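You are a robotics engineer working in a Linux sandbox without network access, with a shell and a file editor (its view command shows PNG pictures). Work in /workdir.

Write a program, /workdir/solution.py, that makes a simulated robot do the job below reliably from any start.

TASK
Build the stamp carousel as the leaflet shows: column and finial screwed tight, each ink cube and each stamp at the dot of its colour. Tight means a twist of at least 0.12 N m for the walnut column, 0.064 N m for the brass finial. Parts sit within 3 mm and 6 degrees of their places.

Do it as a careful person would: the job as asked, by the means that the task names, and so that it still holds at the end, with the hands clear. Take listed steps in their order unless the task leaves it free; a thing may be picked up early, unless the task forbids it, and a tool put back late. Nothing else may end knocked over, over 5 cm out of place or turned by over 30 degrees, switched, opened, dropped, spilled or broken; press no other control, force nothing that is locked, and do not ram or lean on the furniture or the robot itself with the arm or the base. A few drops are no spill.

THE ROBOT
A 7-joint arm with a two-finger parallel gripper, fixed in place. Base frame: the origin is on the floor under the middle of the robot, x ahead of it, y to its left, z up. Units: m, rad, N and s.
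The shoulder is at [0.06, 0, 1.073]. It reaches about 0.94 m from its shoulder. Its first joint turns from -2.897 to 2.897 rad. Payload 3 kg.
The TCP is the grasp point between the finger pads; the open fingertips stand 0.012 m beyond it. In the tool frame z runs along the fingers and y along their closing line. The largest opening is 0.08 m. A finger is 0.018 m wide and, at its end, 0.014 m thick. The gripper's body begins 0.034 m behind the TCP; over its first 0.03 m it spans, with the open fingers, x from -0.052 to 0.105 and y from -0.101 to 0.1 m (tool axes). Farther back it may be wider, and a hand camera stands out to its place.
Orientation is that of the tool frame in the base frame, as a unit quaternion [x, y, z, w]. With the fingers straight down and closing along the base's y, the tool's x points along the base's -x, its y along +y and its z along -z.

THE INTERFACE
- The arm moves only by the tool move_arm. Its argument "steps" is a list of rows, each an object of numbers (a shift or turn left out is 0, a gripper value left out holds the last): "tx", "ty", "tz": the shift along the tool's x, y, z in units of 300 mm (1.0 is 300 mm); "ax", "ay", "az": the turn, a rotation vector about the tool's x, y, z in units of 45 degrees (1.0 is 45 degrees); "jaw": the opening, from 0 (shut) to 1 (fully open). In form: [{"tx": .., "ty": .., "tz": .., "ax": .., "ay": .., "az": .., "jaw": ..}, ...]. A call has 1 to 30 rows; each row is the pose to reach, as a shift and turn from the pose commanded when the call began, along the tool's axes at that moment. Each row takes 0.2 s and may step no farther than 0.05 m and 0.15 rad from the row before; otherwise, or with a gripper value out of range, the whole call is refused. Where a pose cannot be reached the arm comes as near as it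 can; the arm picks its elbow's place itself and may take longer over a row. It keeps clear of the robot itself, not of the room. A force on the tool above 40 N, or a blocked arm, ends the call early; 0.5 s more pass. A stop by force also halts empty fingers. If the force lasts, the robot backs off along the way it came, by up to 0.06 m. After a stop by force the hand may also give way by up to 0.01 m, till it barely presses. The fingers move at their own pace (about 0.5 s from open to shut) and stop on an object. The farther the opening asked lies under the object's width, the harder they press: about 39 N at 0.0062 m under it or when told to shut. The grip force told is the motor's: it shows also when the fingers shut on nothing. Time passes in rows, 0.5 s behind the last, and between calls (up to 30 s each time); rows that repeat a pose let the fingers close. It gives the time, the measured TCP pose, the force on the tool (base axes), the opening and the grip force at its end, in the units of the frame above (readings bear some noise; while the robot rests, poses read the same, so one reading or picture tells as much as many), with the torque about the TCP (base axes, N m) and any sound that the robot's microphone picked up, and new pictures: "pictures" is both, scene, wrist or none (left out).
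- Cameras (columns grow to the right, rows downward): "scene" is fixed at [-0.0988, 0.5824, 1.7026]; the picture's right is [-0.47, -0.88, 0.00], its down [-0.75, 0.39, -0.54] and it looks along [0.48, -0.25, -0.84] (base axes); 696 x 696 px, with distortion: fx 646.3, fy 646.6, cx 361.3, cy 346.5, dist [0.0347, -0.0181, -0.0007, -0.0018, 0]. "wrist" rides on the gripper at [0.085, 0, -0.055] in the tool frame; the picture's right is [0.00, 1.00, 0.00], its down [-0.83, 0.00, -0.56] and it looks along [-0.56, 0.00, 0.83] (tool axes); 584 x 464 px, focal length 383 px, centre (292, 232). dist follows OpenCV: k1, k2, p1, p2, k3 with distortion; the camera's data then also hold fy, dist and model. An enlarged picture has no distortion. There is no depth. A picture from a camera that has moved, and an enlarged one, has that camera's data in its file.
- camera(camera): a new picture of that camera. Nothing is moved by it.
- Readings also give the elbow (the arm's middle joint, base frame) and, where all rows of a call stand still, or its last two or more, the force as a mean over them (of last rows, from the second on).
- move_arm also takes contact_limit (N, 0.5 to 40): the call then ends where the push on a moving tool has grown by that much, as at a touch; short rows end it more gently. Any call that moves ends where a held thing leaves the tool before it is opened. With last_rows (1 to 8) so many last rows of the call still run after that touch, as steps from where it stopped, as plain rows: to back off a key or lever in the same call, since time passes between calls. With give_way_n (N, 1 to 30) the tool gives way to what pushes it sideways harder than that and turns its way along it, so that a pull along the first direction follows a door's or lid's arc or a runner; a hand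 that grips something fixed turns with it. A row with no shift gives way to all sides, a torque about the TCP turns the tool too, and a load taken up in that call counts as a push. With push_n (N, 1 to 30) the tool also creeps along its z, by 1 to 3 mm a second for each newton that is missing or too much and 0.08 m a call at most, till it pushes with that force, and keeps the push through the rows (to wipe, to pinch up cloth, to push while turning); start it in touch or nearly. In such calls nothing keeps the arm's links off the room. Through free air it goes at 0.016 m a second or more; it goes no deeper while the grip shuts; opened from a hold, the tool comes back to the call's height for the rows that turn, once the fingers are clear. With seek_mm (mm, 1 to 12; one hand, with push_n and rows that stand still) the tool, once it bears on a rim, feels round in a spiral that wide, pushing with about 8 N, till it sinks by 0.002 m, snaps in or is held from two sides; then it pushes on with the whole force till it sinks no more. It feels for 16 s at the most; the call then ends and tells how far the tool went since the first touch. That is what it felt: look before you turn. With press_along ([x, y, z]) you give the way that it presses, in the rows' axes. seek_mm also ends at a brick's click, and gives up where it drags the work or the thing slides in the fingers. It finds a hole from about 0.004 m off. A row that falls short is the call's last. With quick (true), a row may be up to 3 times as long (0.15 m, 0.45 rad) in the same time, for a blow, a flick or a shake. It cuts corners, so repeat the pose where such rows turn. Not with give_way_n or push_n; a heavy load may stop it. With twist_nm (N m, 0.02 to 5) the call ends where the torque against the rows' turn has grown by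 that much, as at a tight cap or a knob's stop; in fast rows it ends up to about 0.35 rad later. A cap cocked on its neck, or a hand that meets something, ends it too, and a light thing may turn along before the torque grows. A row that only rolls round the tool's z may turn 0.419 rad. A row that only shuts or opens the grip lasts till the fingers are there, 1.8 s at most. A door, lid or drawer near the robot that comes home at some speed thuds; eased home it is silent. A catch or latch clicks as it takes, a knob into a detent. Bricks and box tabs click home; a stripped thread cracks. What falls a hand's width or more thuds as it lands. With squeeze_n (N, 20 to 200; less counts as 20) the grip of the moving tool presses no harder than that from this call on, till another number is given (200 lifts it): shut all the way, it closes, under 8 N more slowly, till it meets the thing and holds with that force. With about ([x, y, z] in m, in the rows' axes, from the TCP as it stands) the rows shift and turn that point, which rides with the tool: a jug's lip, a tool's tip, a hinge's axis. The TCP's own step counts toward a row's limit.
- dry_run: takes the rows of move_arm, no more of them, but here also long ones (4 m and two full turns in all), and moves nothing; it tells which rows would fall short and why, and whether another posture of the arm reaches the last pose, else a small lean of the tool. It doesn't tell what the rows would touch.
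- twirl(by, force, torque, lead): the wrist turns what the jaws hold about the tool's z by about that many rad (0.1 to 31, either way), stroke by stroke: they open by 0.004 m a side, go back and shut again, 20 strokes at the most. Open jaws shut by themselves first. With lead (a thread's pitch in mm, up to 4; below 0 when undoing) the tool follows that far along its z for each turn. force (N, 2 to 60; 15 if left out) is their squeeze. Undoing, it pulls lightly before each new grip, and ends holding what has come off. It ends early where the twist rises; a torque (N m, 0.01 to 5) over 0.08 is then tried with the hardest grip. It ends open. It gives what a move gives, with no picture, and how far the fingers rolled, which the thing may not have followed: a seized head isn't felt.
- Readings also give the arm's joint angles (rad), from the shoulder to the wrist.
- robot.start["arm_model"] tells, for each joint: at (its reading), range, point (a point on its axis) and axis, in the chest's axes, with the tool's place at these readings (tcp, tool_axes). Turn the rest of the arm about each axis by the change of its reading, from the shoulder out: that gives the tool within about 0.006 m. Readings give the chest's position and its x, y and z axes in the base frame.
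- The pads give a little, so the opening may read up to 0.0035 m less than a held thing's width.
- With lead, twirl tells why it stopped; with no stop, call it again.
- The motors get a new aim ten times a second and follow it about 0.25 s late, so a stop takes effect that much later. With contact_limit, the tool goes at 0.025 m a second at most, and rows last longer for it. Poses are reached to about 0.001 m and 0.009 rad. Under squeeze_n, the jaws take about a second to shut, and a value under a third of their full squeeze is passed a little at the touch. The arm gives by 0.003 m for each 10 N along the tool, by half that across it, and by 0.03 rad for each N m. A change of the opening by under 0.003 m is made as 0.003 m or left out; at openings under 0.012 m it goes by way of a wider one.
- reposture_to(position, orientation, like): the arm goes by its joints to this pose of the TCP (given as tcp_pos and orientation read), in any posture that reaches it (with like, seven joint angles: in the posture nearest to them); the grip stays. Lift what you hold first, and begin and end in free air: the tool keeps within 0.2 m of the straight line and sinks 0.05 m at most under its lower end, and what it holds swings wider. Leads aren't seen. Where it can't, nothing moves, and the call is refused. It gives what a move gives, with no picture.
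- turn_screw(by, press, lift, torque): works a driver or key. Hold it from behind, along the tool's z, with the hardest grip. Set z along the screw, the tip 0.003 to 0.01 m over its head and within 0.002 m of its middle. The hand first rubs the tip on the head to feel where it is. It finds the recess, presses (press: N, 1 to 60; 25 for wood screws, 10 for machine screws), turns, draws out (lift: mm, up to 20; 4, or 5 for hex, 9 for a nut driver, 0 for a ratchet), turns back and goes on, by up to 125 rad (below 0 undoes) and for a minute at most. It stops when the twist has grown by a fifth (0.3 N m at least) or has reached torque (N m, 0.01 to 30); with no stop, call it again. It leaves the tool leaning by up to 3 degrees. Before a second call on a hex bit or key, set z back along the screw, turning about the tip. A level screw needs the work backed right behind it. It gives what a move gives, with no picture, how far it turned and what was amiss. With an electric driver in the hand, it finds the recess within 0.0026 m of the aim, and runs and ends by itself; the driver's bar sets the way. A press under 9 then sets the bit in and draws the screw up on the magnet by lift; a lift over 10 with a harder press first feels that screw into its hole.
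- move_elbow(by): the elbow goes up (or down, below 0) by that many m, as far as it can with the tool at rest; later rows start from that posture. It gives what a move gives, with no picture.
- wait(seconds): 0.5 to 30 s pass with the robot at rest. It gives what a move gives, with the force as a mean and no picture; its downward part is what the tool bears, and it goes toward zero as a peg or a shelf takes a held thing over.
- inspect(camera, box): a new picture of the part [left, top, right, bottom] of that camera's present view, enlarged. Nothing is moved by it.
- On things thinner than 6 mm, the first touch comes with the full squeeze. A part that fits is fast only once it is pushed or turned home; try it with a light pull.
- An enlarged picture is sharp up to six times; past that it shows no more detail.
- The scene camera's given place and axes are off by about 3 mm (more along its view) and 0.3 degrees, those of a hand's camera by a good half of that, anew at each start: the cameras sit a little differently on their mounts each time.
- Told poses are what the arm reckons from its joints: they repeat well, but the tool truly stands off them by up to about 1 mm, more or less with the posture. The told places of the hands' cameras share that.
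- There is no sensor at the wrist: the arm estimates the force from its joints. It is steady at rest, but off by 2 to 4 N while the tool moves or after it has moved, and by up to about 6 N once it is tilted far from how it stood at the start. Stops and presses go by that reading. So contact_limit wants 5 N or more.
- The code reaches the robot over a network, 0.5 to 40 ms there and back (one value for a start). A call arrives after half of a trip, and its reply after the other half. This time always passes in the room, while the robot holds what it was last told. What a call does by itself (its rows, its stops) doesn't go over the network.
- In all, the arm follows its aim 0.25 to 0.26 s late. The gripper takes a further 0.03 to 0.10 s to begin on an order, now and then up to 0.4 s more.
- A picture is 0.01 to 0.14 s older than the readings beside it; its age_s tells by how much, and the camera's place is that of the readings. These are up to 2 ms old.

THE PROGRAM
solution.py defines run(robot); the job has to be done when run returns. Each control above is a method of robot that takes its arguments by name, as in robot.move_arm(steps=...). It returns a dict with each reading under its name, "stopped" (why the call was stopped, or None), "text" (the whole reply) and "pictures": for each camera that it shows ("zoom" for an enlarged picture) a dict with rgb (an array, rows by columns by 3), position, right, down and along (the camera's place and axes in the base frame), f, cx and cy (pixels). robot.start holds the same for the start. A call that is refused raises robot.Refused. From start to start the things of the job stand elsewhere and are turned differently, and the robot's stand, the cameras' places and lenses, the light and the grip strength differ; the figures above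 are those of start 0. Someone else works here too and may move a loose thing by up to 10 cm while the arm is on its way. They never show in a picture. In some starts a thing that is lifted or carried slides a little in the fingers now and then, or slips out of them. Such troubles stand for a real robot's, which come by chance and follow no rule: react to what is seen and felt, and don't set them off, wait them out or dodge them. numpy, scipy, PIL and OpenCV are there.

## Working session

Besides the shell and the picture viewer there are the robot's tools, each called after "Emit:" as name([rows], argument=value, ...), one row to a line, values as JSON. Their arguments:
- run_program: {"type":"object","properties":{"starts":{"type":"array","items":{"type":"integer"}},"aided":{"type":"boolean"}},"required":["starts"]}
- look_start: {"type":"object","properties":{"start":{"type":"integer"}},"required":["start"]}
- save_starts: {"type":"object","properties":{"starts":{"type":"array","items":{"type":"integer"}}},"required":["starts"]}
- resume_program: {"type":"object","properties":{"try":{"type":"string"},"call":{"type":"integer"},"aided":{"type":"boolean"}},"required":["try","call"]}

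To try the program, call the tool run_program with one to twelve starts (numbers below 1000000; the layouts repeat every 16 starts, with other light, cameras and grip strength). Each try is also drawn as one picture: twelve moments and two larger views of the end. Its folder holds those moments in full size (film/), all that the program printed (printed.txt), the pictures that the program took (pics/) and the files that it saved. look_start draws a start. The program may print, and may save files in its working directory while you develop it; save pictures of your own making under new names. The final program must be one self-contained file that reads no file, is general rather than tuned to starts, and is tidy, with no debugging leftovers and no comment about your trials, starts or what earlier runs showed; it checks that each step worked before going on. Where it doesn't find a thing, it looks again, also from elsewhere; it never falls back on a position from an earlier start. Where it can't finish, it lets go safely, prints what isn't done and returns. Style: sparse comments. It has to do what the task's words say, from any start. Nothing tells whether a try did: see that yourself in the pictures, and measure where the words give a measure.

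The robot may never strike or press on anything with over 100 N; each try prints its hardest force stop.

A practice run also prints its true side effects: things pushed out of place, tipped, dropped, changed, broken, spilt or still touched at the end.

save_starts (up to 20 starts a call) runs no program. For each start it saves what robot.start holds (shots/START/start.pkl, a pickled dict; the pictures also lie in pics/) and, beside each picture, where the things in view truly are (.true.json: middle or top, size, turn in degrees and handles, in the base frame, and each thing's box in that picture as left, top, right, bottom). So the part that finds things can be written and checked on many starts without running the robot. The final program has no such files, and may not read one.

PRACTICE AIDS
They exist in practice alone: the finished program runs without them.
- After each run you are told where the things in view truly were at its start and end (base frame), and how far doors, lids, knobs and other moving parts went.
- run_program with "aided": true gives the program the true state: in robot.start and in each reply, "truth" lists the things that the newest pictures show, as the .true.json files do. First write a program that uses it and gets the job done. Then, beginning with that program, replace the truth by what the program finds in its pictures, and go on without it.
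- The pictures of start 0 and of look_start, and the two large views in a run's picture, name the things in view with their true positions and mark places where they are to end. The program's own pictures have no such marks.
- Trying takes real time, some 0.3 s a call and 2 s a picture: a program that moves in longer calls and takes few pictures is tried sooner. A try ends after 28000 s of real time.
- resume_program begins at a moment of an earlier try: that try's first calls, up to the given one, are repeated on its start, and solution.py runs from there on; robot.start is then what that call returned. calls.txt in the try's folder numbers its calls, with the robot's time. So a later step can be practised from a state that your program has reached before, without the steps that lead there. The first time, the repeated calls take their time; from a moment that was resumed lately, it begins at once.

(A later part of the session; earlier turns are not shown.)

View /workdir/runs/028_start41009/film.png

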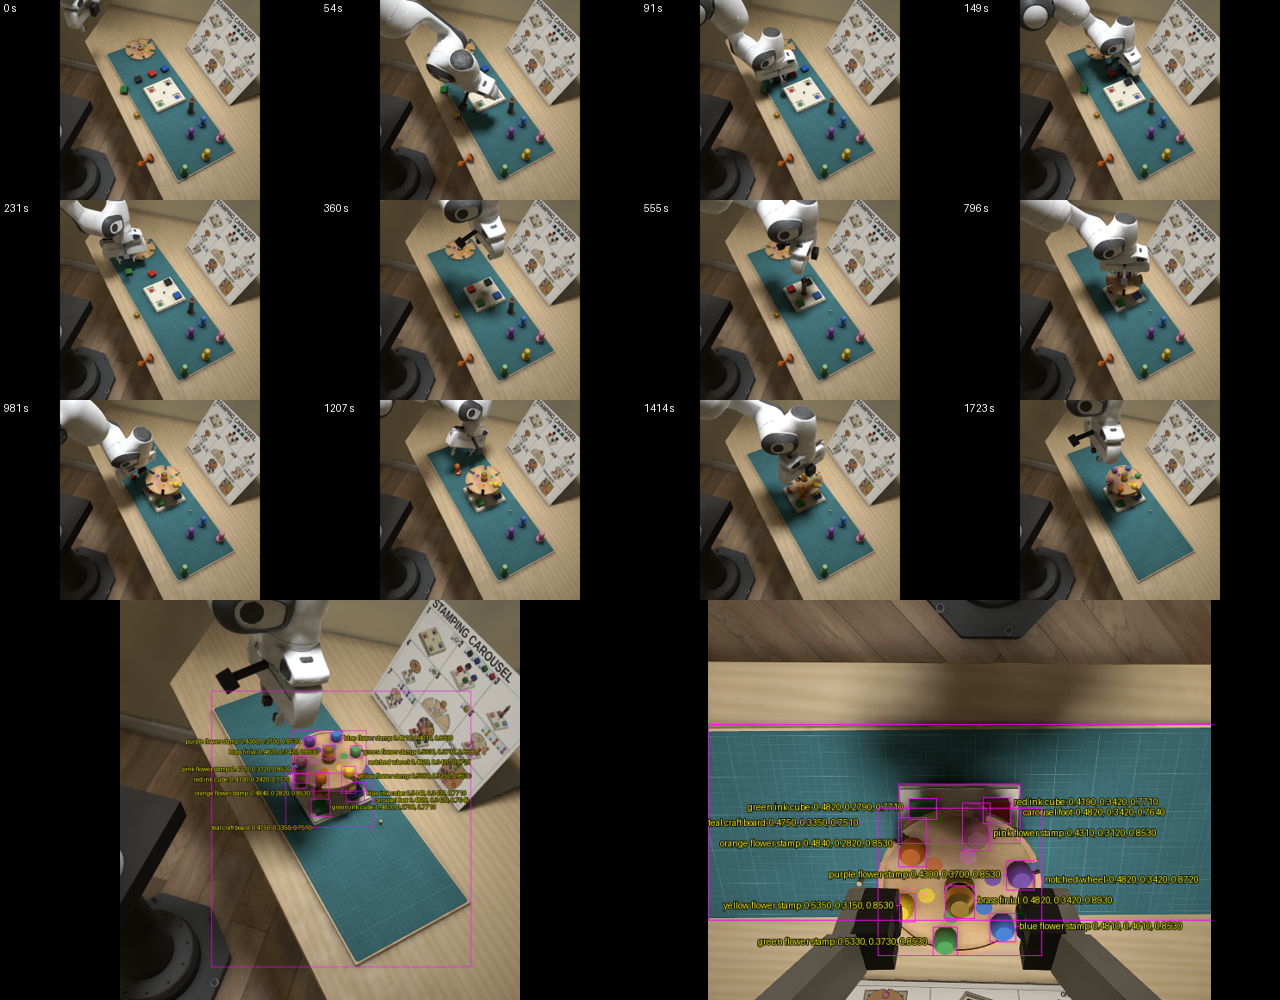

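Emit:
run_program(starts=[48072,49081,50090,51099,52108,53117,54126,55135], aided=false)

```text
start 48072: the program ran to its end; ended at 1369 s after 779 calls; force stops 1, the hardest at 40 N; side effects: none; picture: runs/029_start48072/film.png
truly, at the start (base frame, m): carousel foot middle [0.24, 0.581, 0.764], turned 0.0 degrees; red ink cube middle [0.105, 0.586, 0.759], turned 8.0 degrees; green ink cube middle [0.039, 0.42, 0.755], turned 59.0 degrees; blue ink cube middle [0.105, 0.656, 0.759], turned 8.0 degrees; black ink cube middle [0.105, 0.511, 0.759], turned -6.0 degrees; notched wheel middle [-0.112, 0.606, 0.759], turned 60.0 degrees; pink flower stamp middle [0.55, 0.646, 0.781], turned 0.0 degrees; orange flower stamp middle [0.455, 0.491, 0.781], turned 0.0 degrees; yellow flower stamp middle [0.518, 0.59, 0.781], turned -107.0 degrees; green flower stamp middle [0.527, 0.45, 0.781], turned -33.0 degrees; blue flower stamp middle [0.487, 0.678, 0.781], turned -30.0 degrees; purple flower stamp middle [0.448, 0.595, 0.781], turned -143.0 degrees; walnut column middle [0.375, 0.641, 0.811], turned 0.0 degrees; brass finial middle [0.397, 0.537, 0.759], turned -62.0 degrees; teal craft board middle [0.24, 0.571, 0.751], turned 0.0 degrees
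truly, at the end (base frame, m): carousel foot middle [0.241, 0.58, 0.764], turned -1.0 degrees; red ink cube middle [0.196, 0.537, 0.771], turned 0.0 degrees; green ink cube middle [0.284, 0.536, 0.771], turned 89.0 degrees; blue ink cube middle [0.285, 0.624, 0.771], turned -90.0 degrees; black ink cube middle [0.197, 0.624, 0.771], turned -91.0 degrees; notched wheel middle [0.241, 0.58, 0.872], turned -9.0 degrees; pink flower stamp middle [0.232, 0.521, 0.853], turned -9.0 degrees; orange flower stamp middle [0.288, 0.544, 0.853], turned 53.0 degrees; yellow flower stamp middle [0.296, 0.603, 0.853], turned 6.0 degrees; green flower stamp middle [0.25, 0.64, 0.853], turned 139.0 degrees; blue flower stamp middle [0.193, 0.618, 0.853], turned -154.0 degrees; purple flower stamp middle [0.184, 0.558, 0.853], turned 134.0 degrees; walnut column middle [0.241, 0.58, 0.829], turned 51.0 degrees; brass finial middle [0.241, 0.58, 0.893], turned -83.0 degrees; teal craft board middle [0.24, 0.571, 0.751], turned 0.0 degrees
Mishap: the black cube has turned in the fingers
The carousel is built.

start 49081: the program ran to its end; ended at 1348 s after 760 calls; force stops 0; side effects: none; picture: runs/029_start49081/film.png
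truly, at the start (base frame, m): carousel foot middle [0.17, 0.511, 0.764], turned 0.0 degrees; red ink cube middle [0.035, 0.516, 0.759], turned 8.0 degrees; green ink cube middle [-0.011, 0.389, 0.759], turned 113.0 degrees; blue ink cube middle [0.022, 0.63, 0.759], turned 54.0 degrees; black ink cube middle [0.011, 0.458, 0.759], turned 166.0 degrees; notched wheel middle [-0.162, 0.473, 0.759], turned 56.0 degrees; pink flower stamp middle [0.48, 0.576, 0.781], turned 0.0 degrees; orange flower stamp middle [0.368, 0.384, 0.781], turned 38.0 degrees; yellow flower stamp middle [0.503, 0.484, 0.781], turned -174.0 degrees; green flower stamp middle [0.437, 0.375, 0.781], turned 126.0 degrees; blue flower stamp middle [0.385, 0.581, 0.781], turned 0.0 degrees; purple flower stamp middle [0.39, 0.501, 0.781], turned 0.0 degrees; walnut column middle [0.305, 0.571, 0.811], turned 0.0 degrees; brass finial middle [0.305, 0.451, 0.759], turned 0.0 degrees; teal craft board middle [0.17, 0.501, 0.751], turned 0.0 degrees; leaflet middle [0.187, 0.864, 0.873], turned -10.0 degrees
truly, at the end (base frame, m): carousel foot middle [0.17, 0.51, 0.764], turned 1.0 degrees; red ink cube middle [0.126, 0.466, 0.771], turned 1.0 degrees; green ink cube middle [0.214, 0.467, 0.771], turned 89.0 degrees; blue ink cube middle [0.214, 0.554, 0.771], turned -90.0 degrees; black ink cube middle [0.125, 0.554, 0.771], turned -180.0 degrees; notched wheel middle [0.169, 0.511, 0.872], turned -6.0 degrees; pink flower stamp middle [0.162, 0.452, 0.853], turned -3.0 degrees; orange flower stamp middle [0.217, 0.475, 0.853], turned 97.0 degrees; yellow flower stamp middle [0.224, 0.537, 0.853], turned -58.0 degrees; green flower stamp middle [0.176, 0.571, 0.853], turned -63.0 degrees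; blue flower stamp middle [0.122, 0.546, 0.853], turned -103.0 degrees; purple flower stamp middle [0.115, 0.488, 0.853], turned -81.0 degrees; walnut column middle [0.17, 0.51, 0.829], turned 57.0 degrees; brass finial middle [0.17, 0.51, 0.893], turned -1.0 degrees; teal craft board middle [0.17, 0.501, 0.751], turned 0.0 degrees
The carousel is built.

start 50090: the program ran to its end; ended at 1437 s after 836 calls; force stops 0; side effects: none; picture: runs/029_start50090/film.png
truly, at the start (base frame, m): carousel foot middle [0.276, 0.546, 0.764], turned 0.0 degrees; red ink cube middle [0.141, 0.551, 0.759], turned 8.0 degrees; green ink cube middle [0.155, 0.383, 0.755], turned 120.0 degrees; blue ink cube middle [0.141, 0.621, 0.759], turned 8.0 degrees; black ink cube middle [0.127, 0.462, 0.759], turned 30.0 degrees; notched wheel middle [-0.073, 0.542, 0.759], turned -56.0 degrees; pink flower stamp middle [0.553, 0.67, 0.781], turned -167.0 degrees; orange flower stamp middle [0.52, 0.403, 0.781], turned -80.0 degrees; yellow flower stamp middle [0.569, 0.552, 0.781], turned 45.0 degrees; green flower stamp middle [0.639, 0.443, 0.781], turned 154.0 degrees; blue flower stamp middle [0.482, 0.648, 0.781], turned 98.0 degrees; purple flower stamp middle [0.496, 0.536, 0.781], turned 0.0 degrees; walnut column middle [0.411, 0.606, 0.811], turned 0.0 degrees; brass finial middle [0.404, 0.448, 0.759], turned -168.0 degrees; teal craft board middle [0.276, 0.536, 0.751], turned 0.0 degrees
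truly, at the end (base frame, m): carousel foot middle [0.276, 0.546, 0.764], turned 0.0 degrees; red ink cube middle [0.231, 0.502, 0.771], turned 1.0 degrees; green ink cube middle [0.319, 0.501, 0.771], turned 90.0 degrees; blue ink cube middle [0.32, 0.589, 0.771], turned -90.0 degrees; black ink cube middle [0.232, 0.59, 0.771], turned 0.0 degrees; notched wheel middle [0.275, 0.545, 0.872], turned -5.0 degrees; pink flower stamp middle [0.269, 0.486, 0.853], turned -170.0 degrees; orange flower stamp middle [0.325, 0.51, 0.853], turned -23.0 degrees; yellow flower stamp middle [0.329, 0.571, 0.853], turned 159.0 degrees; green flower stamp middle [0.279, 0.605, 0.853], turned -36.0 degrees; blue flower stamp middle [0.227, 0.58, 0.853], turned -23.0 degrees; purple flower stamp middle [0.221, 0.52, 0.853], turned -65.0 degrees; walnut column middle [0.276, 0.546, 0.829], turned 47.0 degrees; brass finial middle [0.276, 0.546, 0.893], turned -121.0 degrees; teal craft board middle [0.276, 0.536, 0.751], turned 0.0 degrees
The carousel is built.

start 51099: the program ran to its end; ended at 1353 s after 764 calls; force stops 0; side effects: none; picture: runs/029_start51099/film.png
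truly, at the start (base frame, m): carousel foot middle [0.311, 0.581, 0.764], turned 0.0 degrees; red ink cube middle [0.16, 0.53, 0.759], turned -180.0 degrees; green ink cube middle [0.077, 0.496, 0.759], turned 150.0 degrees; blue ink cube middle [0.176, 0.656, 0.759], turned 8.0 degrees; black ink cube middle [0.192, 0.472, 0.759], turned -55.0 degrees; notched wheel middle [-0.021, 0.614, 0.759], turned 174.0 degrees; pink flower stamp middle [0.624, 0.656, 0.781], turned 54.0 degrees; orange flower stamp middle [0.526, 0.491, 0.781], turned 0.0 degrees; yellow flower stamp middle [0.595, 0.559, 0.781], turned 107.0 degrees; green flower stamp middle [0.576, 0.462, 0.781], turned 44.0 degrees; blue flower stamp middle [0.537, 0.664, 0.781], turned 87.0 degrees; purple flower stamp middle [0.509, 0.563, 0.781], turned -176.0 degrees; walnut column middle [0.446, 0.641, 0.811], turned 0.0 degrees; brass finial middle [0.414, 0.488, 0.759], turned -87.0 degrees
truly, at the end (base frame, m): carousel foot middle [0.31, 0.581, 0.764], turned 0.0 degrees; red ink cube middle [0.266, 0.537, 0.771], turned -180.0 degrees; green ink cube middle [0.354, 0.537, 0.771], turned 90.0 degrees; blue ink cube middle [0.354, 0.625, 0.771], turned -90.0 degrees; black ink cube middle [0.267, 0.625, 0.771], turned -90.0 degrees; notched wheel middle [0.31, 0.581, 0.872], turned 12.0 degrees; pink flower stamp middle [0.321, 0.522, 0.853], turned 86.0 degrees; orange flower stamp middle [0.367, 0.562, 0.853], turned 76.0 degrees; yellow flower stamp middle [0.355, 0.621, 0.853], turned -124.0 degrees; green flower stamp middle [0.298, 0.641, 0.853], turned -144.0 degrees; blue flower stamp middle [0.253, 0.6, 0.853], turned 24.0 degrees; purple flower stamp middle [0.264, 0.542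, 0.853], turned 146.0 degrees; walnut column middle [0.31, 0.581, 0.829], turned 45.0 degrees; brass finial middle [0.31, 0.581, 0.893], turned -84.0 degrees; teal craft board middle [0.311, 0.571, 0.751], turned 0.0 degrees
The carousel is built.

start 52108: the program ran to its end; ended at 1422 s after 826 calls; force stops 0; side effects: none; picture: runs/029_start52108/film.png
truly, at the start (base frame, m): carousel foot middle [0.24, 0.581, 0.764], turned 0.0 degrees; red ink cube middle [0.105, 0.586, 0.759], turned 8.0 degrees; green ink cube middle [0.112, 0.427, 0.757], turned -35.0 degrees; blue ink cube middle [0.105, 0.656, 0.759], turned 8.0 degrees; black ink cube middle [0.088, 0.518, 0.759], turned -73.0 degrees; notched wheel middle [-0.109, 0.601, 0.759], turned -37.0 degrees; pink flower stamp middle [0.523, 0.69, 0.781], turned -105.0 degrees; orange flower stamp middle [0.455, 0.491, 0.781], turned 0.0 degrees; yellow flower stamp middle [0.527, 0.59, 0.781], turned -143.0 degrees; green flower stamp middle [0.543, 0.52, 0.781], turned -75.0 degrees; blue flower stamp middle [0.455, 0.651, 0.781], turned 0.0 degrees; purple flower stamp middle [0.46, 0.571, 0.781], turned 0.0 degrees; walnut column middle [0.375, 0.641, 0.811], turned 0.0 degrees; brass finial middle [0.381, 0.504, 0.759], turned -72.0 degrees; teal craft board middle [0.24, 0.571, 0.751], turned 0.0 degrees
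truly, at the end (base frame, m): carousel foot middle [0.241, 0.581, 0.764], turned 0.0 degrees; red ink cube middle [0.196, 0.537, 0.771], turned 0.0 degrees; green ink cube middle [0.284, 0.537, 0.771], turned -1.0 degrees; blue ink cube middle [0.285, 0.624, 0.771], turned -91.0 degrees; black ink cube middle [0.197, 0.626, 0.771], turned -91.0 degrees; notched wheel middle [0.241, 0.581, 0.872], turned -2.0 degrees; pink flower stamp middle [0.238, 0.521, 0.853], turned -127.0 degrees; orange flower stamp middle [0.29, 0.548, 0.853], turned 55.0 degrees; yellow flower stamp middle [0.294, 0.607, 0.853], turned -24.0 degrees; green flower stamp middle [0.244, 0.64, 0.853], turned 79.0 degrees; blue flower stamp middle [0.191, 0.612, 0.853], turned -117.0 degrees; purple flower stamp middle [0.188, 0.554, 0.853], turned -78.0 degrees; walnut column middle [0.241, 0.581, 0.829], turned 50.0 degrees; brass finial middle [0.241, 0.581, 0.893], turned 69.0 degrees; teal craft board middle [0.241, 0.571, 0.751], turned 0.0 degrees
Mishap: the red cube slipped out of the fingers
The carousel is built.

start 53117: the program ran to its end; ended at 1345 s after 762 calls; force stops 0; side effects: none; picture: runs/029_start53117/film.png
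truly, at the start (base frame, m): carousel foot middle [0.17, 0.581, 0.764], turned 0.0 degrees; red ink cube middle [0.035, 0.586, 0.759], turned 8.0 degrees; green ink cube middle [-0.08, 0.47, 0.759], turned -72.0 degrees; blue ink cube middle [0.035, 0.656, 0.759], turned 8.0 degrees; black ink cube middle [0.05, 0.47, 0.759], turned -22.0 degrees; notched wheel middle [-0.154, 0.581, 0.759], turned -133.0 degrees; pink flower stamp middle [0.48, 0.646, 0.781], turned 0.0 degrees; orange flower stamp middle [0.415, 0.449, 0.781], turned 26.0 degrees; yellow flower stamp middle [0.525, 0.508, 0.781], turned -44.0 degrees; green flower stamp middle [0.614, 0.454, 0.754], turned 99.0 degrees; blue flower stamp middle [0.385, 0.651, 0.781], turned 0.0 degrees; purple flower stamp middle [0.409, 0.595, 0.781], turned -161.0 degrees; walnut column middle [0.305, 0.641, 0.811], turned 0.0 degrees; brass finial middle [0.272, 0.449, 0.759], turned 14.0 degrees
truly, at the end (base frame, m): carousel foot middle [0.17, 0.582, 0.764], turned 0.0 degrees; red ink cube middle [0.126, 0.538, 0.771], turned -90.0 degrees; green ink cube middle [0.213, 0.537, 0.771], turned -90.0 degrees; blue ink cube middle [0.214, 0.625, 0.771], turned -90.0 degrees; black ink cube middle [0.126, 0.626, 0.771], turned -90.0 degrees; notched wheel middle [0.17, 0.582, 0.872], turned -35.0 degrees; pink flower stamp middle [0.135, 0.534, 0.853], turned -50.0 degrees; orange flower stamp middle [0.195, 0.527, 0.853], turned 49.0 degrees; yellow flower stamp middle [0.229, 0.577, 0.853], turned 42.0 degrees; green flower stamp middle [0.204, 0.632, 0.853], turned -62.0 degrees; blue flower stamp middle [0.146, 0.637, 0.853], turned 149.0 degrees; purple flower stamp middle [0.11, 0.588, 0.853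], turned 89.0 degrees; walnut column middle [0.17, 0.582, 0.829], turned 43.0 degrees; brass finial middle [0.17, 0.582, 0.893], turned 71.0 degrees; teal craft board middle [0.17, 0.571, 0.751], turned 0.0 degrees
The carousel is built.

start 54126: the program ran to its end; ended at 1415 s after 788 calls; force stops 0; side effects: none; picture: runs/029_start54126/film.png
truly, at the start (base frame, m): carousel foot middle [0.134, 0.475, 0.764], turned 0.0 degrees; red ink cube middle [-0.001, 0.48, 0.759], turned 8.0 degrees; green ink cube middle [-0.056, 0.334, 0.759], turned 137.0 degrees; blue ink cube middle [-0.001, 0.55, 0.759], turned 8.0 degrees; black ink cube middle [0.023, 0.335, 0.759], turned 47.0 degrees; notched wheel middle [-0.178, 0.508, 0.759], turned -105.0 degrees; pink flower stamp middle [0.438, 0.586, 0.781], turned -159.0 degrees; orange flower stamp middle [0.349, 0.385, 0.781], turned 0.0 degrees; yellow flower stamp middle [0.449, 0.46, 0.781], turned 0.0 degrees; green flower stamp middle [0.423, 0.378, 0.781], turned 144.0 degrees; blue flower stamp middle [0.349, 0.545, 0.781], turned 0.0 degrees; purple flower stamp middle [0.354, 0.465, 0.781], turned 0.0 degrees; walnut column middle [0.269, 0.535, 0.811], turned 0.0 degrees; brass finial middle [0.251, 0.291, 0.75], turned -124.0 degrees; teal craft board middle [0.134, 0.465, 0.751], turned 0.0 degrees
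truly, at the end (base frame, m): carousel foot middle [0.135, 0.475, 0.764], turned 0.0 degrees; red ink cube middle [0.091, 0.431, 0.771], turned 0.0 degrees; green ink cube middle [0.178, 0.431, 0.771], turned 89.0 degrees; blue ink cube middle [0.179, 0.519, 0.771], turned -90.0 degrees; black ink cube middle [0.091, 0.52, 0.771], turned -1.0 degrees; notched wheel middle [0.135, 0.476, 0.872], turned -7.0 degrees; pink flower stamp middle [0.127, 0.416, 0.853], turned -178.0 degrees; orange flower stamp middle [0.183, 0.441, 0.853], turned 59.0 degrees; yellow flower stamp middle [0.189, 0.5, 0.853], turned 113.0 degrees; green flower stamp middle [0.142, 0.535, 0.853], turned -44.0 degrees; blue flower stamp middle [0.088, 0.512, 0.853], turned -104.0 degrees; purple flower stamp middle [0.079, 0.454, 0.853], turned -83.0 degrees; walnut column middle [0.135, 0.475, 0.829], turned 60.0 degrees; brass finial middle [0.135, 0.475, 0.893], turned -131.0 degrees; teal craft board middle [0.134, 0.465, 0.751], turned 0.0 degrees
The carousel is built.

start 55135: the program ran to its end; ended at 1286 s after 728 calls; force stops 0; side effects: none; picture: runs/029_start55135/film.png
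truly, at the start (base frame, m): carousel foot middle [0.546, -0.064, 0.764], turned -90.0 degrees; red ink cube middle [0.482, 0.102, 0.759], turned 142.0 degrees; green ink cube middle [0.441, 0.146, 0.759], turned -96.0 degrees; blue ink cube middle [0.621, 0.071, 0.759], turned -82.0 degrees; black ink cube middle [0.408, 0.08, 0.759], turned 102.0 degrees; notched wheel middle [0.568, 0.257, 0.759], turned 91.0 degrees; pink flower stamp middle [0.62, -0.402, 0.781], turned -26.0 degrees; orange flower stamp middle [0.456, -0.279, 0.781], turned -90.0 degrees; yellow flower stamp middle [0.505, -0.347, 0.781], turned 143.0 degrees; green flower stamp middle [0.451, -0.369, 0.781], turned -90.0 degrees; blue flower stamp middle [0.661, -0.296, 0.781], turned -166.0 degrees; purple flower stamp middle [0.536, -0.284, 0.781], turned -90.0 degrees; walnut column middle [0.606, -0.199, 0.811], turned -90.0 degrees; brass finial middle [0.503, -0.234, 0.759], turned 5.0 degrees; teal craft board middle [0.536, -0.064, 0.751], turned -90.0 degrees
truly, at the end (base frame, m): carousel foot middle [0.546, -0.064, 0.764], turned -90.0 degrees; red ink cube middle [0.502, -0.02, 0.771], turned 91.0 degrees; green ink cube middle [0.503, -0.108, 0.771], turned -179.0 degrees; blue ink cube middle [0.59, -0.108, 0.771], turned 180.0 degrees; black ink cube middle [0.59, -0.02, 0.771], turned 90.0 degrees; notched wheel middle [0.546, -0.064, 0.872], turned -78.0 degrees; pink flower stamp middle [0.487, -0.076, 0.853], turned -29.0 degrees; orange flower stamp middle [0.529, -0.12, 0.853], turned -32.0 degrees; yellow flower stamp middle [0.587, -0.108, 0.853], turned -83.0 degrees; green flower stamp middle [0.606, -0.052, 0.853], turned 81.0 degrees; blue flower stamp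 middle [0.566, -0.006, 0.853], turned 90.0 degrees; purple flower stamp middle [0.506, -0.018, 0.853], turned -154.0 degrees; walnut column middle [0.546, -0.064, 0.829], turned -44.0 degrees; brass finial middle [0.546, -0.064, 0.893], turned 7.0 degrees; teal craft board middle [0.536, -0.064, 0.751], turned -90.0 degrees
The carousel is built.
```

```bash
cd /workdir && md5sum solution.py dev/final_v2.py && wc -l solution.py && ls runs | tail -20 && ls runs/029_start48072 && cat runs/029_start48072/printed.txt && grep -n -i "force\|stop" runs/029_start48072/calls.txt | head -40
```

```text
26601f679d074ea78561cb8bafc2e523  solution.py
26601f679d074ea78561cb8bafc2e523  dev/final_v2.py
1871 solution.py
027_start14
027_start15
027_start3
027_start5
028_start40000
028_start41009
028_start42018
028_start43027
028_start44036
028_start45045
028_start46054
028_start47063
029_start48072
029_start49081
029_start50090
029_start51099
029_start52108
029_start53117
029_start54126
029_start55135
calls.txt
film
film.png
pics
printed.txt
solution.py
Mishap: the black cube has turned in the fingers
The carousel is built.
```

```bash
cd /workdir && sed -n 1,420p solution.py
```

```text
"""Builds the stamp carousel: ink cubes, column, wheel, finial and stamps, in the leaflet's order."""
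import contextlib
import functools
import itertools

import cv2
import numpy as np
from scipy.spatial import ConvexHull
from scipy.spatial.transform import Rotation

MM = 1e-3
X, Y, Z = np.eye(3)
norm = np.linalg.norm


class Trouble(Exception):
    """A step did not work out; it may be tried again."""


# ---------------------------------------------------------------- geometry

def turn(vector):
    angle = norm(vector)
    if angle < 1e-12:
        return np.eye(3)
    x, y, z = np.asarray(vector) / angle
    k = np.array([[0, -z, y], [z, 0, -x], [-y, x, 0]])
    return np.eye(3) + np.sin(angle) * k + (1 - np.cos(angle)) * k @ k


def turn_vector(R):
    return Rotation.from_matrix(R).as_rotvec()


def unit(v):
    return v / (norm(v, axis=-1, keepdims=True) + 1e-12)


def angle_between(a, b):
    return np.arccos(np.clip(unit(a) @ unit(b), -1, 1))


def swing(a, b):
    """The least turn vector that takes direction a to direction b."""
    return unit(np.cross(a, b)) * angle_between(a, b)


def wrap(angle, period=2 * np.pi):
    return (angle + period / 2) % period - period / 2


def heading(v):
    return np.arctan2(v[1], v[0])


def level(angle):
    return np.array([np.cos(angle), np.sin(angle), 0.0])


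def tool_down(yaw):
    """Fingers straight down, with the tool's x (the camera's side) heading along yaw."""
    return turn(Z * yaw) @ np.diag([1.0, -1.0, -1.0])


class Pose:
    def __init__(self, p, R=None):
        self.p = np.array(p, float)
        self.R = np.eye(3) if R is None else R

    def __matmul__(self, other):
        return Pose(self.place(other.p), self.R @ other.R)

    def __add__(self, shift):
        return Pose(self.p + shift, self.R)

    def inverse(self):
        return Pose(-self.p @ self.R, self.R.T)

    def place(self, points):
        return self.p + points @ self.R.T

    def local(self, points):
        return (points - self.p) @ self.R

    def turned(self, vector, about):
        R = turn(vector)
        return Pose(about + R @ (self.p - about), R @ self.R)

    def is_near(self, other, distance, angle):
        return norm(self.p - other.p) < distance and norm(turn_vector(other.R @ self.R.T)) < angle

    @property
    def axis(self):
        return self.R[:, 2]

    @property
    def yaw(self):
        return heading(self.R[:, 0])

    @property
    def tilt(self):
        return angle_between(self.axis, Z)


# ---------------------------------------------------------------- shapes of the kit (in mm)

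def ring(r, z, centre=(0, 0), n=36):
    a = np.arange(n) * 2 * np.pi / n
    return np.c_[centre[0] + r * np.cos(a), centre[1] + r * np.sin(a), np.full(n, z)]


def square(half, z, centre=(0, 0)):
    return np.array([(centre[0] + half * x, centre[1] + half * y, z) for x, y in ((1, 1), (-1, 1), (-1, -1), (1, -1))])


def lathe(*profile):
    return np.vstack([ring(r, z) for r, z in profile])


def block(xs, ys, zs):
    return np.array(list(itertools.product(xs, ys, zs)), float)


def closed(points):
    return np.vstack([points, points[:1]])


def along_line(line, spacing):
    """Evenly spaced points of a polyline, with its direction there."""
    length = np.r_[0, np.cumsum(norm(np.diff(line, axis=0), axis=1))]
    n = max(2, int(round(length[-1] / spacing)))
    at = (np.arange(n) + 0.5) * length[-1] / n
    i = np.clip(np.searchsorted(length, at) - 1, 0, len(line) - 2)
    direction = unit(line[i + 1] - line[i])
    return line[i] + direction * (at - length[i])[:, None], direction


class Shape:
    """Convex pieces, and the creases and printed edges that show on them."""

    def __init__(self, pieces, creases=(), spacing=2.0):
        self.pieces = [piece * MM for piece in pieces]
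        hulls = [ConvexHull(piece) for piece in self.pieces]
        self.planes = [np.unique(np.round(hull.equations, 6), axis=0) for hull in hulls]
        self.corners = np.vstack(self.pieces)
        low, high = self.corners.min(0), self.corners.max(0)
        self.middle = (low + high) / 2
        self.radius = norm(self.corners - self.middle, axis=1).max()
        lines = [along_line(line * MM, spacing * MM) for line in creases]
        self.creases = [np.vstack([line[k] for line in lines] + [np.zeros((0, 3))]) for k in (0, 1)]
        wires = np.vstack([self.corners] + [
            along_line(hull.points[pair], 4 * MM)[0]
            for hull in hulls for face in hull.simplices for pair in (face[:2], face[1:], face[::2])])
        self.skin = wires[np.unique(np.round(wires / (4 * MM)), axis=0, return_index=True)[1]]

    def gap(self, points):
        return np.min([(points @ planes[:, :3].T + planes[:, 3]).max(1) for planes in self.planes], axis=0)

    def hides(self, points, eye, shrink=0.3 * MM):
        """Which of the points lie behind or inside the shape, as seen from the eye."""
        hidden = np.zeros(len(points), bool)
        for planes in self.planes:
            height = points @ planes[:, :3].T + planes[:, 3] + shrink
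            slope = (eye - points) @ planes[:, :3].T
            at = -height / np.where(abs(slope) < 1e-12, 1e-12, slope)
            enters = np.where(slope < 0, at, 0).max(1)
            leaves = np.where(slope < 0, 1, at).min(1)
            hidden |= np.maximum(enters, 0) < np.minimum(leaves, 1)
        return hidden


def rings(*circles):
    return [closed(ring(r, z)) for r, z in circles]


def rounded_box(half, low, high, r):
    points = []
    for up, around in itertools.product(np.radians([0, 45, 90]), np.radians([0, 45, 90])):
        x, y = half - r + r * np.cos(up) * np.array([np.cos(around), np.sin(around)])
        rise = r * (1 - np.sin(up))
        points.append(block((-x, x), (-y, y), (low + rise, high - rise)))
    return np.unique(np.round(np.vstack(points), 6), axis=0)


RECESSES = [(44, 44), (-44, 44), (-44, -44), (44, -44)]
FOOT_TOP, RECESS_FLOOR, CUBE_HEIGHT = 18 * MM, 12.5 * MM, 21 * MM
COLUMN_SHOULDER, COLUMN_TOP, FINIAL_SEAT = 95 * MM, 125 * MM, 116.3 * MM
WHEEL_DISC, STAMP_RADIUS, KNOB_UNDERSIDE, STAMP_LIFT = 5 * MM, 60 * MM, 45.5 * MM, 14 * MM


def foot_shape():
    slab = rounded_box(75, 0, 12.4, 2.5)
    bars = [(-72, -60.75), (-27.25, 27.25), (60.75, 72)]
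    plate = [block(bar, (-72, 72), (12, 18)) for bar in bars] + [block((-72, 72), bar, (12, 18)) for bar in bars]
    creases = [closed(square(71.9, 18))]
    for centre in RECESSES:
        creases += [closed(square(16.75, 18, centre)), closed(ring(10.9, 12.6, centre))]
    return Shape([slab, *plate, lathe((4, 18), (4, 29), (2.9, 30))], creases, 3.0)


def wheel_shape():
    rim = np.radians(np.linspace(4.6, 55.4, 7))
    sector = [(79.6 * np.cos(a), 79.6 * np.sin(a)) for a in rim] + [(10.8, 6.25)]
    sector = np.array([(x, y, z) for x, y in sector for z in (0, 5)])
    notch = np.array([(73, 6.25, 5), (53, 6.25, 5), (53, -6.25, 5), (73, -6.25, 5)])
    pieces, creases = [lathe((53, 0), (53, 5)), lathe((15, 5), (15, 19), (14, 20))], rings((6.4, 20), (15, 5.1))
    for k in range(6):
        R = turn(Z * k * np.pi / 3)
        pieces.append(sector @ R.T)
        creases += [notch @ R.T, closed(ring(8.45, 5.2, (34, 0))) @ R.T]
    return Shape(pieces, creases, 2.5)


SHAPES = {
    "foot": foot_shape(),
    "wheel": wheel_shape(),
    "cube": Shape([rounded_box(16, 10, 21, 1.2), rounded_box(15.5, 0, 11, 1.0)],
                  [closed(square(15.8, 20.2)), closed(square(16, 10.8))]),
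    "stamp": Shape([lathe((16, 1), (16, 12), (5, 17)), lathe((5, 16), (5, 45)),
                    lathe((9, 44), (12, 47), (12, 58.5), (8, 64))], rings((16, 12), (5, 17), (8, 64))),
    "column": Shape([lathe((14, 0), (14, 4), (11, 7)), lathe((11, 6), (11, 89)), lathe((11, 88), (14, 92), (14, 95)),
                     lathe((6, 94), (6, 115), (4.5, 116.5)), lathe((3, 116), (3, 124), (2, 125))],
                    rings((14, 4), (14, 95), (6, 95), (6, 115))),
    "finial": Shape([lathe((9, 0), (13, 4), (13, 16), (8, 21))], rings((9, 0), (13, 4), (13, 16), (8, 21))),
    "peg": Shape([lathe((4, 0), (4, 13))]),
    "leaflet": Shape([np.vstack([block((-230, 230), (0, 150), [0]), block((-230, 230), [120], [280])])]),
}
BOARD_HALF, BOARD_THICKNESS, MAT_HALF_WIDTH = np.array([380, 135]) * MM, 9 * MM, 130 * MM


# ---------------------------------------------------------------- shape of the hand (tool frame, mm)

HAND_BODY = [block((-22, 22), (-103, 103), (-60, -34)), block((-31, 31), (-106, 106), (-118, -55)),
             block((-53, -28), (-18, 18), (-84, -44)), block((20, 85), (-10, 10), (-102, -68)),
             block((76, 110), (-14, 14), (-85, -49)), block((-46, 46), (-95, 95), (-165, -110))]


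@functools.cache
def hand_boxes(opening):
    half = opening / 2 / MM
    parts = (((-9, 9), (0, 14.5), (-6, 12)), ((-10, 10), (3, 21), (-16, -6)), ((-11, 11), (8, 27), (-35, -16)))
    fingers = [block(xs, np.sort(side * (half + np.array(ys))), zs) for side in (-1, 1) for xs, ys, zs in parts]
    return np.array(HAND_BODY + fingers) * MM


def finger_shape(opening):
    half = opening / 2 / MM
    pieces = []
    for side in (-1, 1):
        pad = block((-9.3, 9.3), side * (half + np.array([0.6, 15])), (-6, 12.3))
        arm = np.vstack([block((-10, 10), side * (half + np.array([7, 15])), [-5]),
                         block((-11.5, 11.5), side * (half + np.array([13, 28])), (-35, -24))])
        pieces += [pad, arm]
    return Shape(pieces)


# ---------------------------------------------------------------- the arm

STANDING_ROWS = 3  # let the arm come to rest
HANDY_YAW = 3.9  # of the tool against the arm's bearing, with the wrist in the middle of its range


class Chain:
    """The arm's kinematics. In its plain posture the elbow is on top and the wrist is not folded over."""
    PLAIN_LOW = np.array([-2.75, -1.6, -1, 0.62, -1.5, -0.3, -3.35])
    PLAIN_HIGH = np.array([2.75, 1.6, 1, 2.95, 1.5, 2.95, 1.8])

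    def __init__(self, start):
        model = start["arm_model"]
        chest = Pose(start["chest position"], np.array(start["chest axes"], float).T)
        self.at = np.array(model["at"])
        self.points = chest.place(np.array(model["point"]))
        self.axes = unit(np.array(model["axis"]) @ chest.R.T)
        self.tool = Pose(start["tcp_pos"], Rotation.from_quat(start["orientation"]).as_matrix())
        self.shoulder = self.points[0]
        self.low, self.high = np.array(model["range"]).T + [[0.06], [-0.06]]

    def forward(self, q):
        link, points, axes = Pose(np.zeros(3)), [], []
        for point, axis, change in zip(self.points, self.axes, q - self.at):
            points.append(link.place(point))
            axes.append(link.R @ axis)
            link = link.turned(axes[-1] * change, points[-1])
        return link @ self.tool, np.array(points), np.array(axes)

    def bearing(self, p):
        return heading(p - self.shoulder)

    def forearm(self, q):
        """Centres of balls that cover the forearm and the wrist."""
        _, points, axes = self.forward(q)
        line = points[3] + np.linspace(0.25, 1, 7)[:, None] * (points[5] - points[3])
        housing = points[6] + axes[6] * (axes[6] @ (points[5] - points[6]))
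        return np.vstack([line + 0.06 * axes[5], line - 0.06 * axes[5], housing])

    def reach(self, q, pose, free=slice(None)):
        """Joint angles for a tool pose, got by the least change of the free joints, as the arm itself does it."""
        q = np.array(q)
        for _ in range(30):
            tool, points, axes = self.forward(q)
            error = np.r_[pose.p - tool.p, 0.3 * turn_vector(pose.R @ tool.R.T)]
            if norm(error) < 1e-3:
                return q
            J = np.hstack([np.cross(axes, tool.p - points), 0.3 * axes]).T[:, free]
            step = J.T @ np.linalg.solve(J @ J.T + 1e-4 * np.eye(6), error)
            q[free] += step * min(1, 0.5 / abs(step).max())
            q[3] = max(q[3], self.PLAIN_LOW[3] - 0.08)
        return None

    def solve(self, pose):
        """Joint angles of the plain posture for a tool pose, or None if it is not comfortably within reach."""
        wrist = pose.p - 0.21 * pose.axis
        if not 0.2 < norm(wrist - self.shoulder) < 0.81:
            return None
        bearing = self.bearing(wrist)
        roll = wrap(bearing + np.pi - lean_and_yaw(pose.R)[1] + 0.8) - 0.8
        q = self.reach([bearing, 0.4, 0, 1.9, 0, 0.8, roll], pose, [0, 1, 3, 4, 5, 6])
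        return q if q is not None and np.all((self.PLAIN_LOW < q) & (q < self.PLAIN_HIGH)) else None


def lean_and_yaw(R):
    lean = swing(-Z, R[:, 2])
    return lean, heading(turn(-lean) @ R[:, 0])


def glide(a, b, yaw_hint=0.0, shift=0.04, angle=0.12):
    """Poses from a to b; of the ways round, the one whose change of yaw is nearest to the hint."""
    (lean_a, yaw_a), (lean_b, yaw_b) = lean_and_yaw(a.R), lean_and_yaw(b.R)
    change = yaw_hint + wrap(yaw_b - yaw_a - yaw_hint)
    n = int(max(norm(b.p - a.p) / shift, (abs(change) + norm(lean_b - lean_a)) / angle)) + 1
    return [Pose(a.p + (b.p - a.p) * t, turn(lean_a + (lean_b - lean_a) * t) @ tool_down(yaw_a + change * t))
            for t in np.arange(1, n + 1) / n]


class Arm:
    FULL_OPENING = 0.08

    def __init__(self, robot):
        self.robot = robot
        self.chain = Chain(robot.start)
        self.read(robot.start)

    def read(self, reply):
        self.reply = reply
        self.pose = Pose(reply["tcp_pos"], Rotation.from_quat(reply["orientation"]).as_matrix())
        self.joints = np.array(reply["joint angles"])
        self.opening = reply["opening"]
        self.grip = reply["gripper_force"]
        return reply["stopped"]

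    def rows(self, poses):
        rows, last = [], np.zeros(3)
        for pose in poses:
            step = self.pose.inverse() @ pose
            vector = turn_vector(step.R)
            last = min(vector, vector - 2 * np.pi * unit(vector), key=lambda way: norm(way - last))
            values = np.r_[step.p / 0.3, last / (np.pi / 4)].tolist()
            rows.append(dict(zip(("tx", "ty", "tz", "ax", "ay", "az"), values)))
        return rows

    def would_reach(self, poses):
        some = poses[::-(len(poses) // 30 + 1)][::-1]
        return "would fall short" not in self.robot.dry_run(steps=self.rows(some))

    def follow(self, poses, **options):
        """Runs through the poses; returns why the arm stopped early, if it did."""
        poses = glide(self.pose, poses[0], shift=0.049, angle=0.145)[:-1] + poses
        calls = -(-len(poses) // 22)
        size = -(-len(poses) // calls)
        for first in range(0, len(poses), size):
            some = poses[first:first + size]
            stopped = self.read(self.robot.move_arm(steps=self.rows(some), pictures="none", **options))
            if stopped:
                return stopped
            if not self.pose.is_near(some[-1], 8 * MM, 0.05):
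                return "the arm fell short"
        return None

    def move(self, pose, shift=0.03, **options):
        return self.follow(glide(self.pose, pose, shift=shift) + [pose] * STANDING_ROWS, **options)

    def settle(self, pose):
        for share in (0.8, 0.6, 0.5, 0.5):
            if self.pose.is_near(pose, 0.4 * MM, 0.006):
                break
            stopped = self.move(pose + (self.pose.p - pose.p) * (1 - share))
            if stopped:
                return stopped
        return None

    def creep(self, pose, limit=6, shift=2 * MM):
        """A slow, straight move that ends at a touch."""
        return self.follow(glide(self.pose, pose, shift=shift), contact_limit=limit)

    def set_jaws(self, opening):
        row = {"jaw": float(min(opening / self.FULL_OPENING, 1))}
        self.read(self.robot.move_arm(steps=[row, row], pictures="none"))

    def reposture(self, pose):
        return self.read(self.robot.reposture_to(
            position=pose.p.tolist(), orientation=Rotation.from_matrix(pose.R).as_quat().tolist(),
            like=self.chain.solve(pose).tolist()))

    def twirl(self, by, lead, torque):
        """Returns how far the fingers rolled, and whether they met that torque."""
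        stopped = self.read(self.robot.twirl(by=by, lead=lead, torque=torque))
        return abs(self.reply.get("fingers rolled", 0)), "torque asked for" in (stopped or "")


# ---------------------------------------------------------------- pictures

MAT_TINT = np.array([0.58, 1.0, 1.0])
ANY = (-9, 9)
COLOURS = {  # ranges of hue, saturation and brightness (against the picture's median)
    "red": [((-12, 12), (0.45, 9), ANY)],
    "orange": [((14, 30), (0.62, 9), ANY)],
    "yellow": [((44, 60), (0.55, 9), ANY)],
    "green": [((92, 141), (0.27, 9), ANY)],
    "blue": [((202, 234), (0.38, 9), ANY)],
    "purple": [((248, 297), (0.26, 9), ANY)],
```

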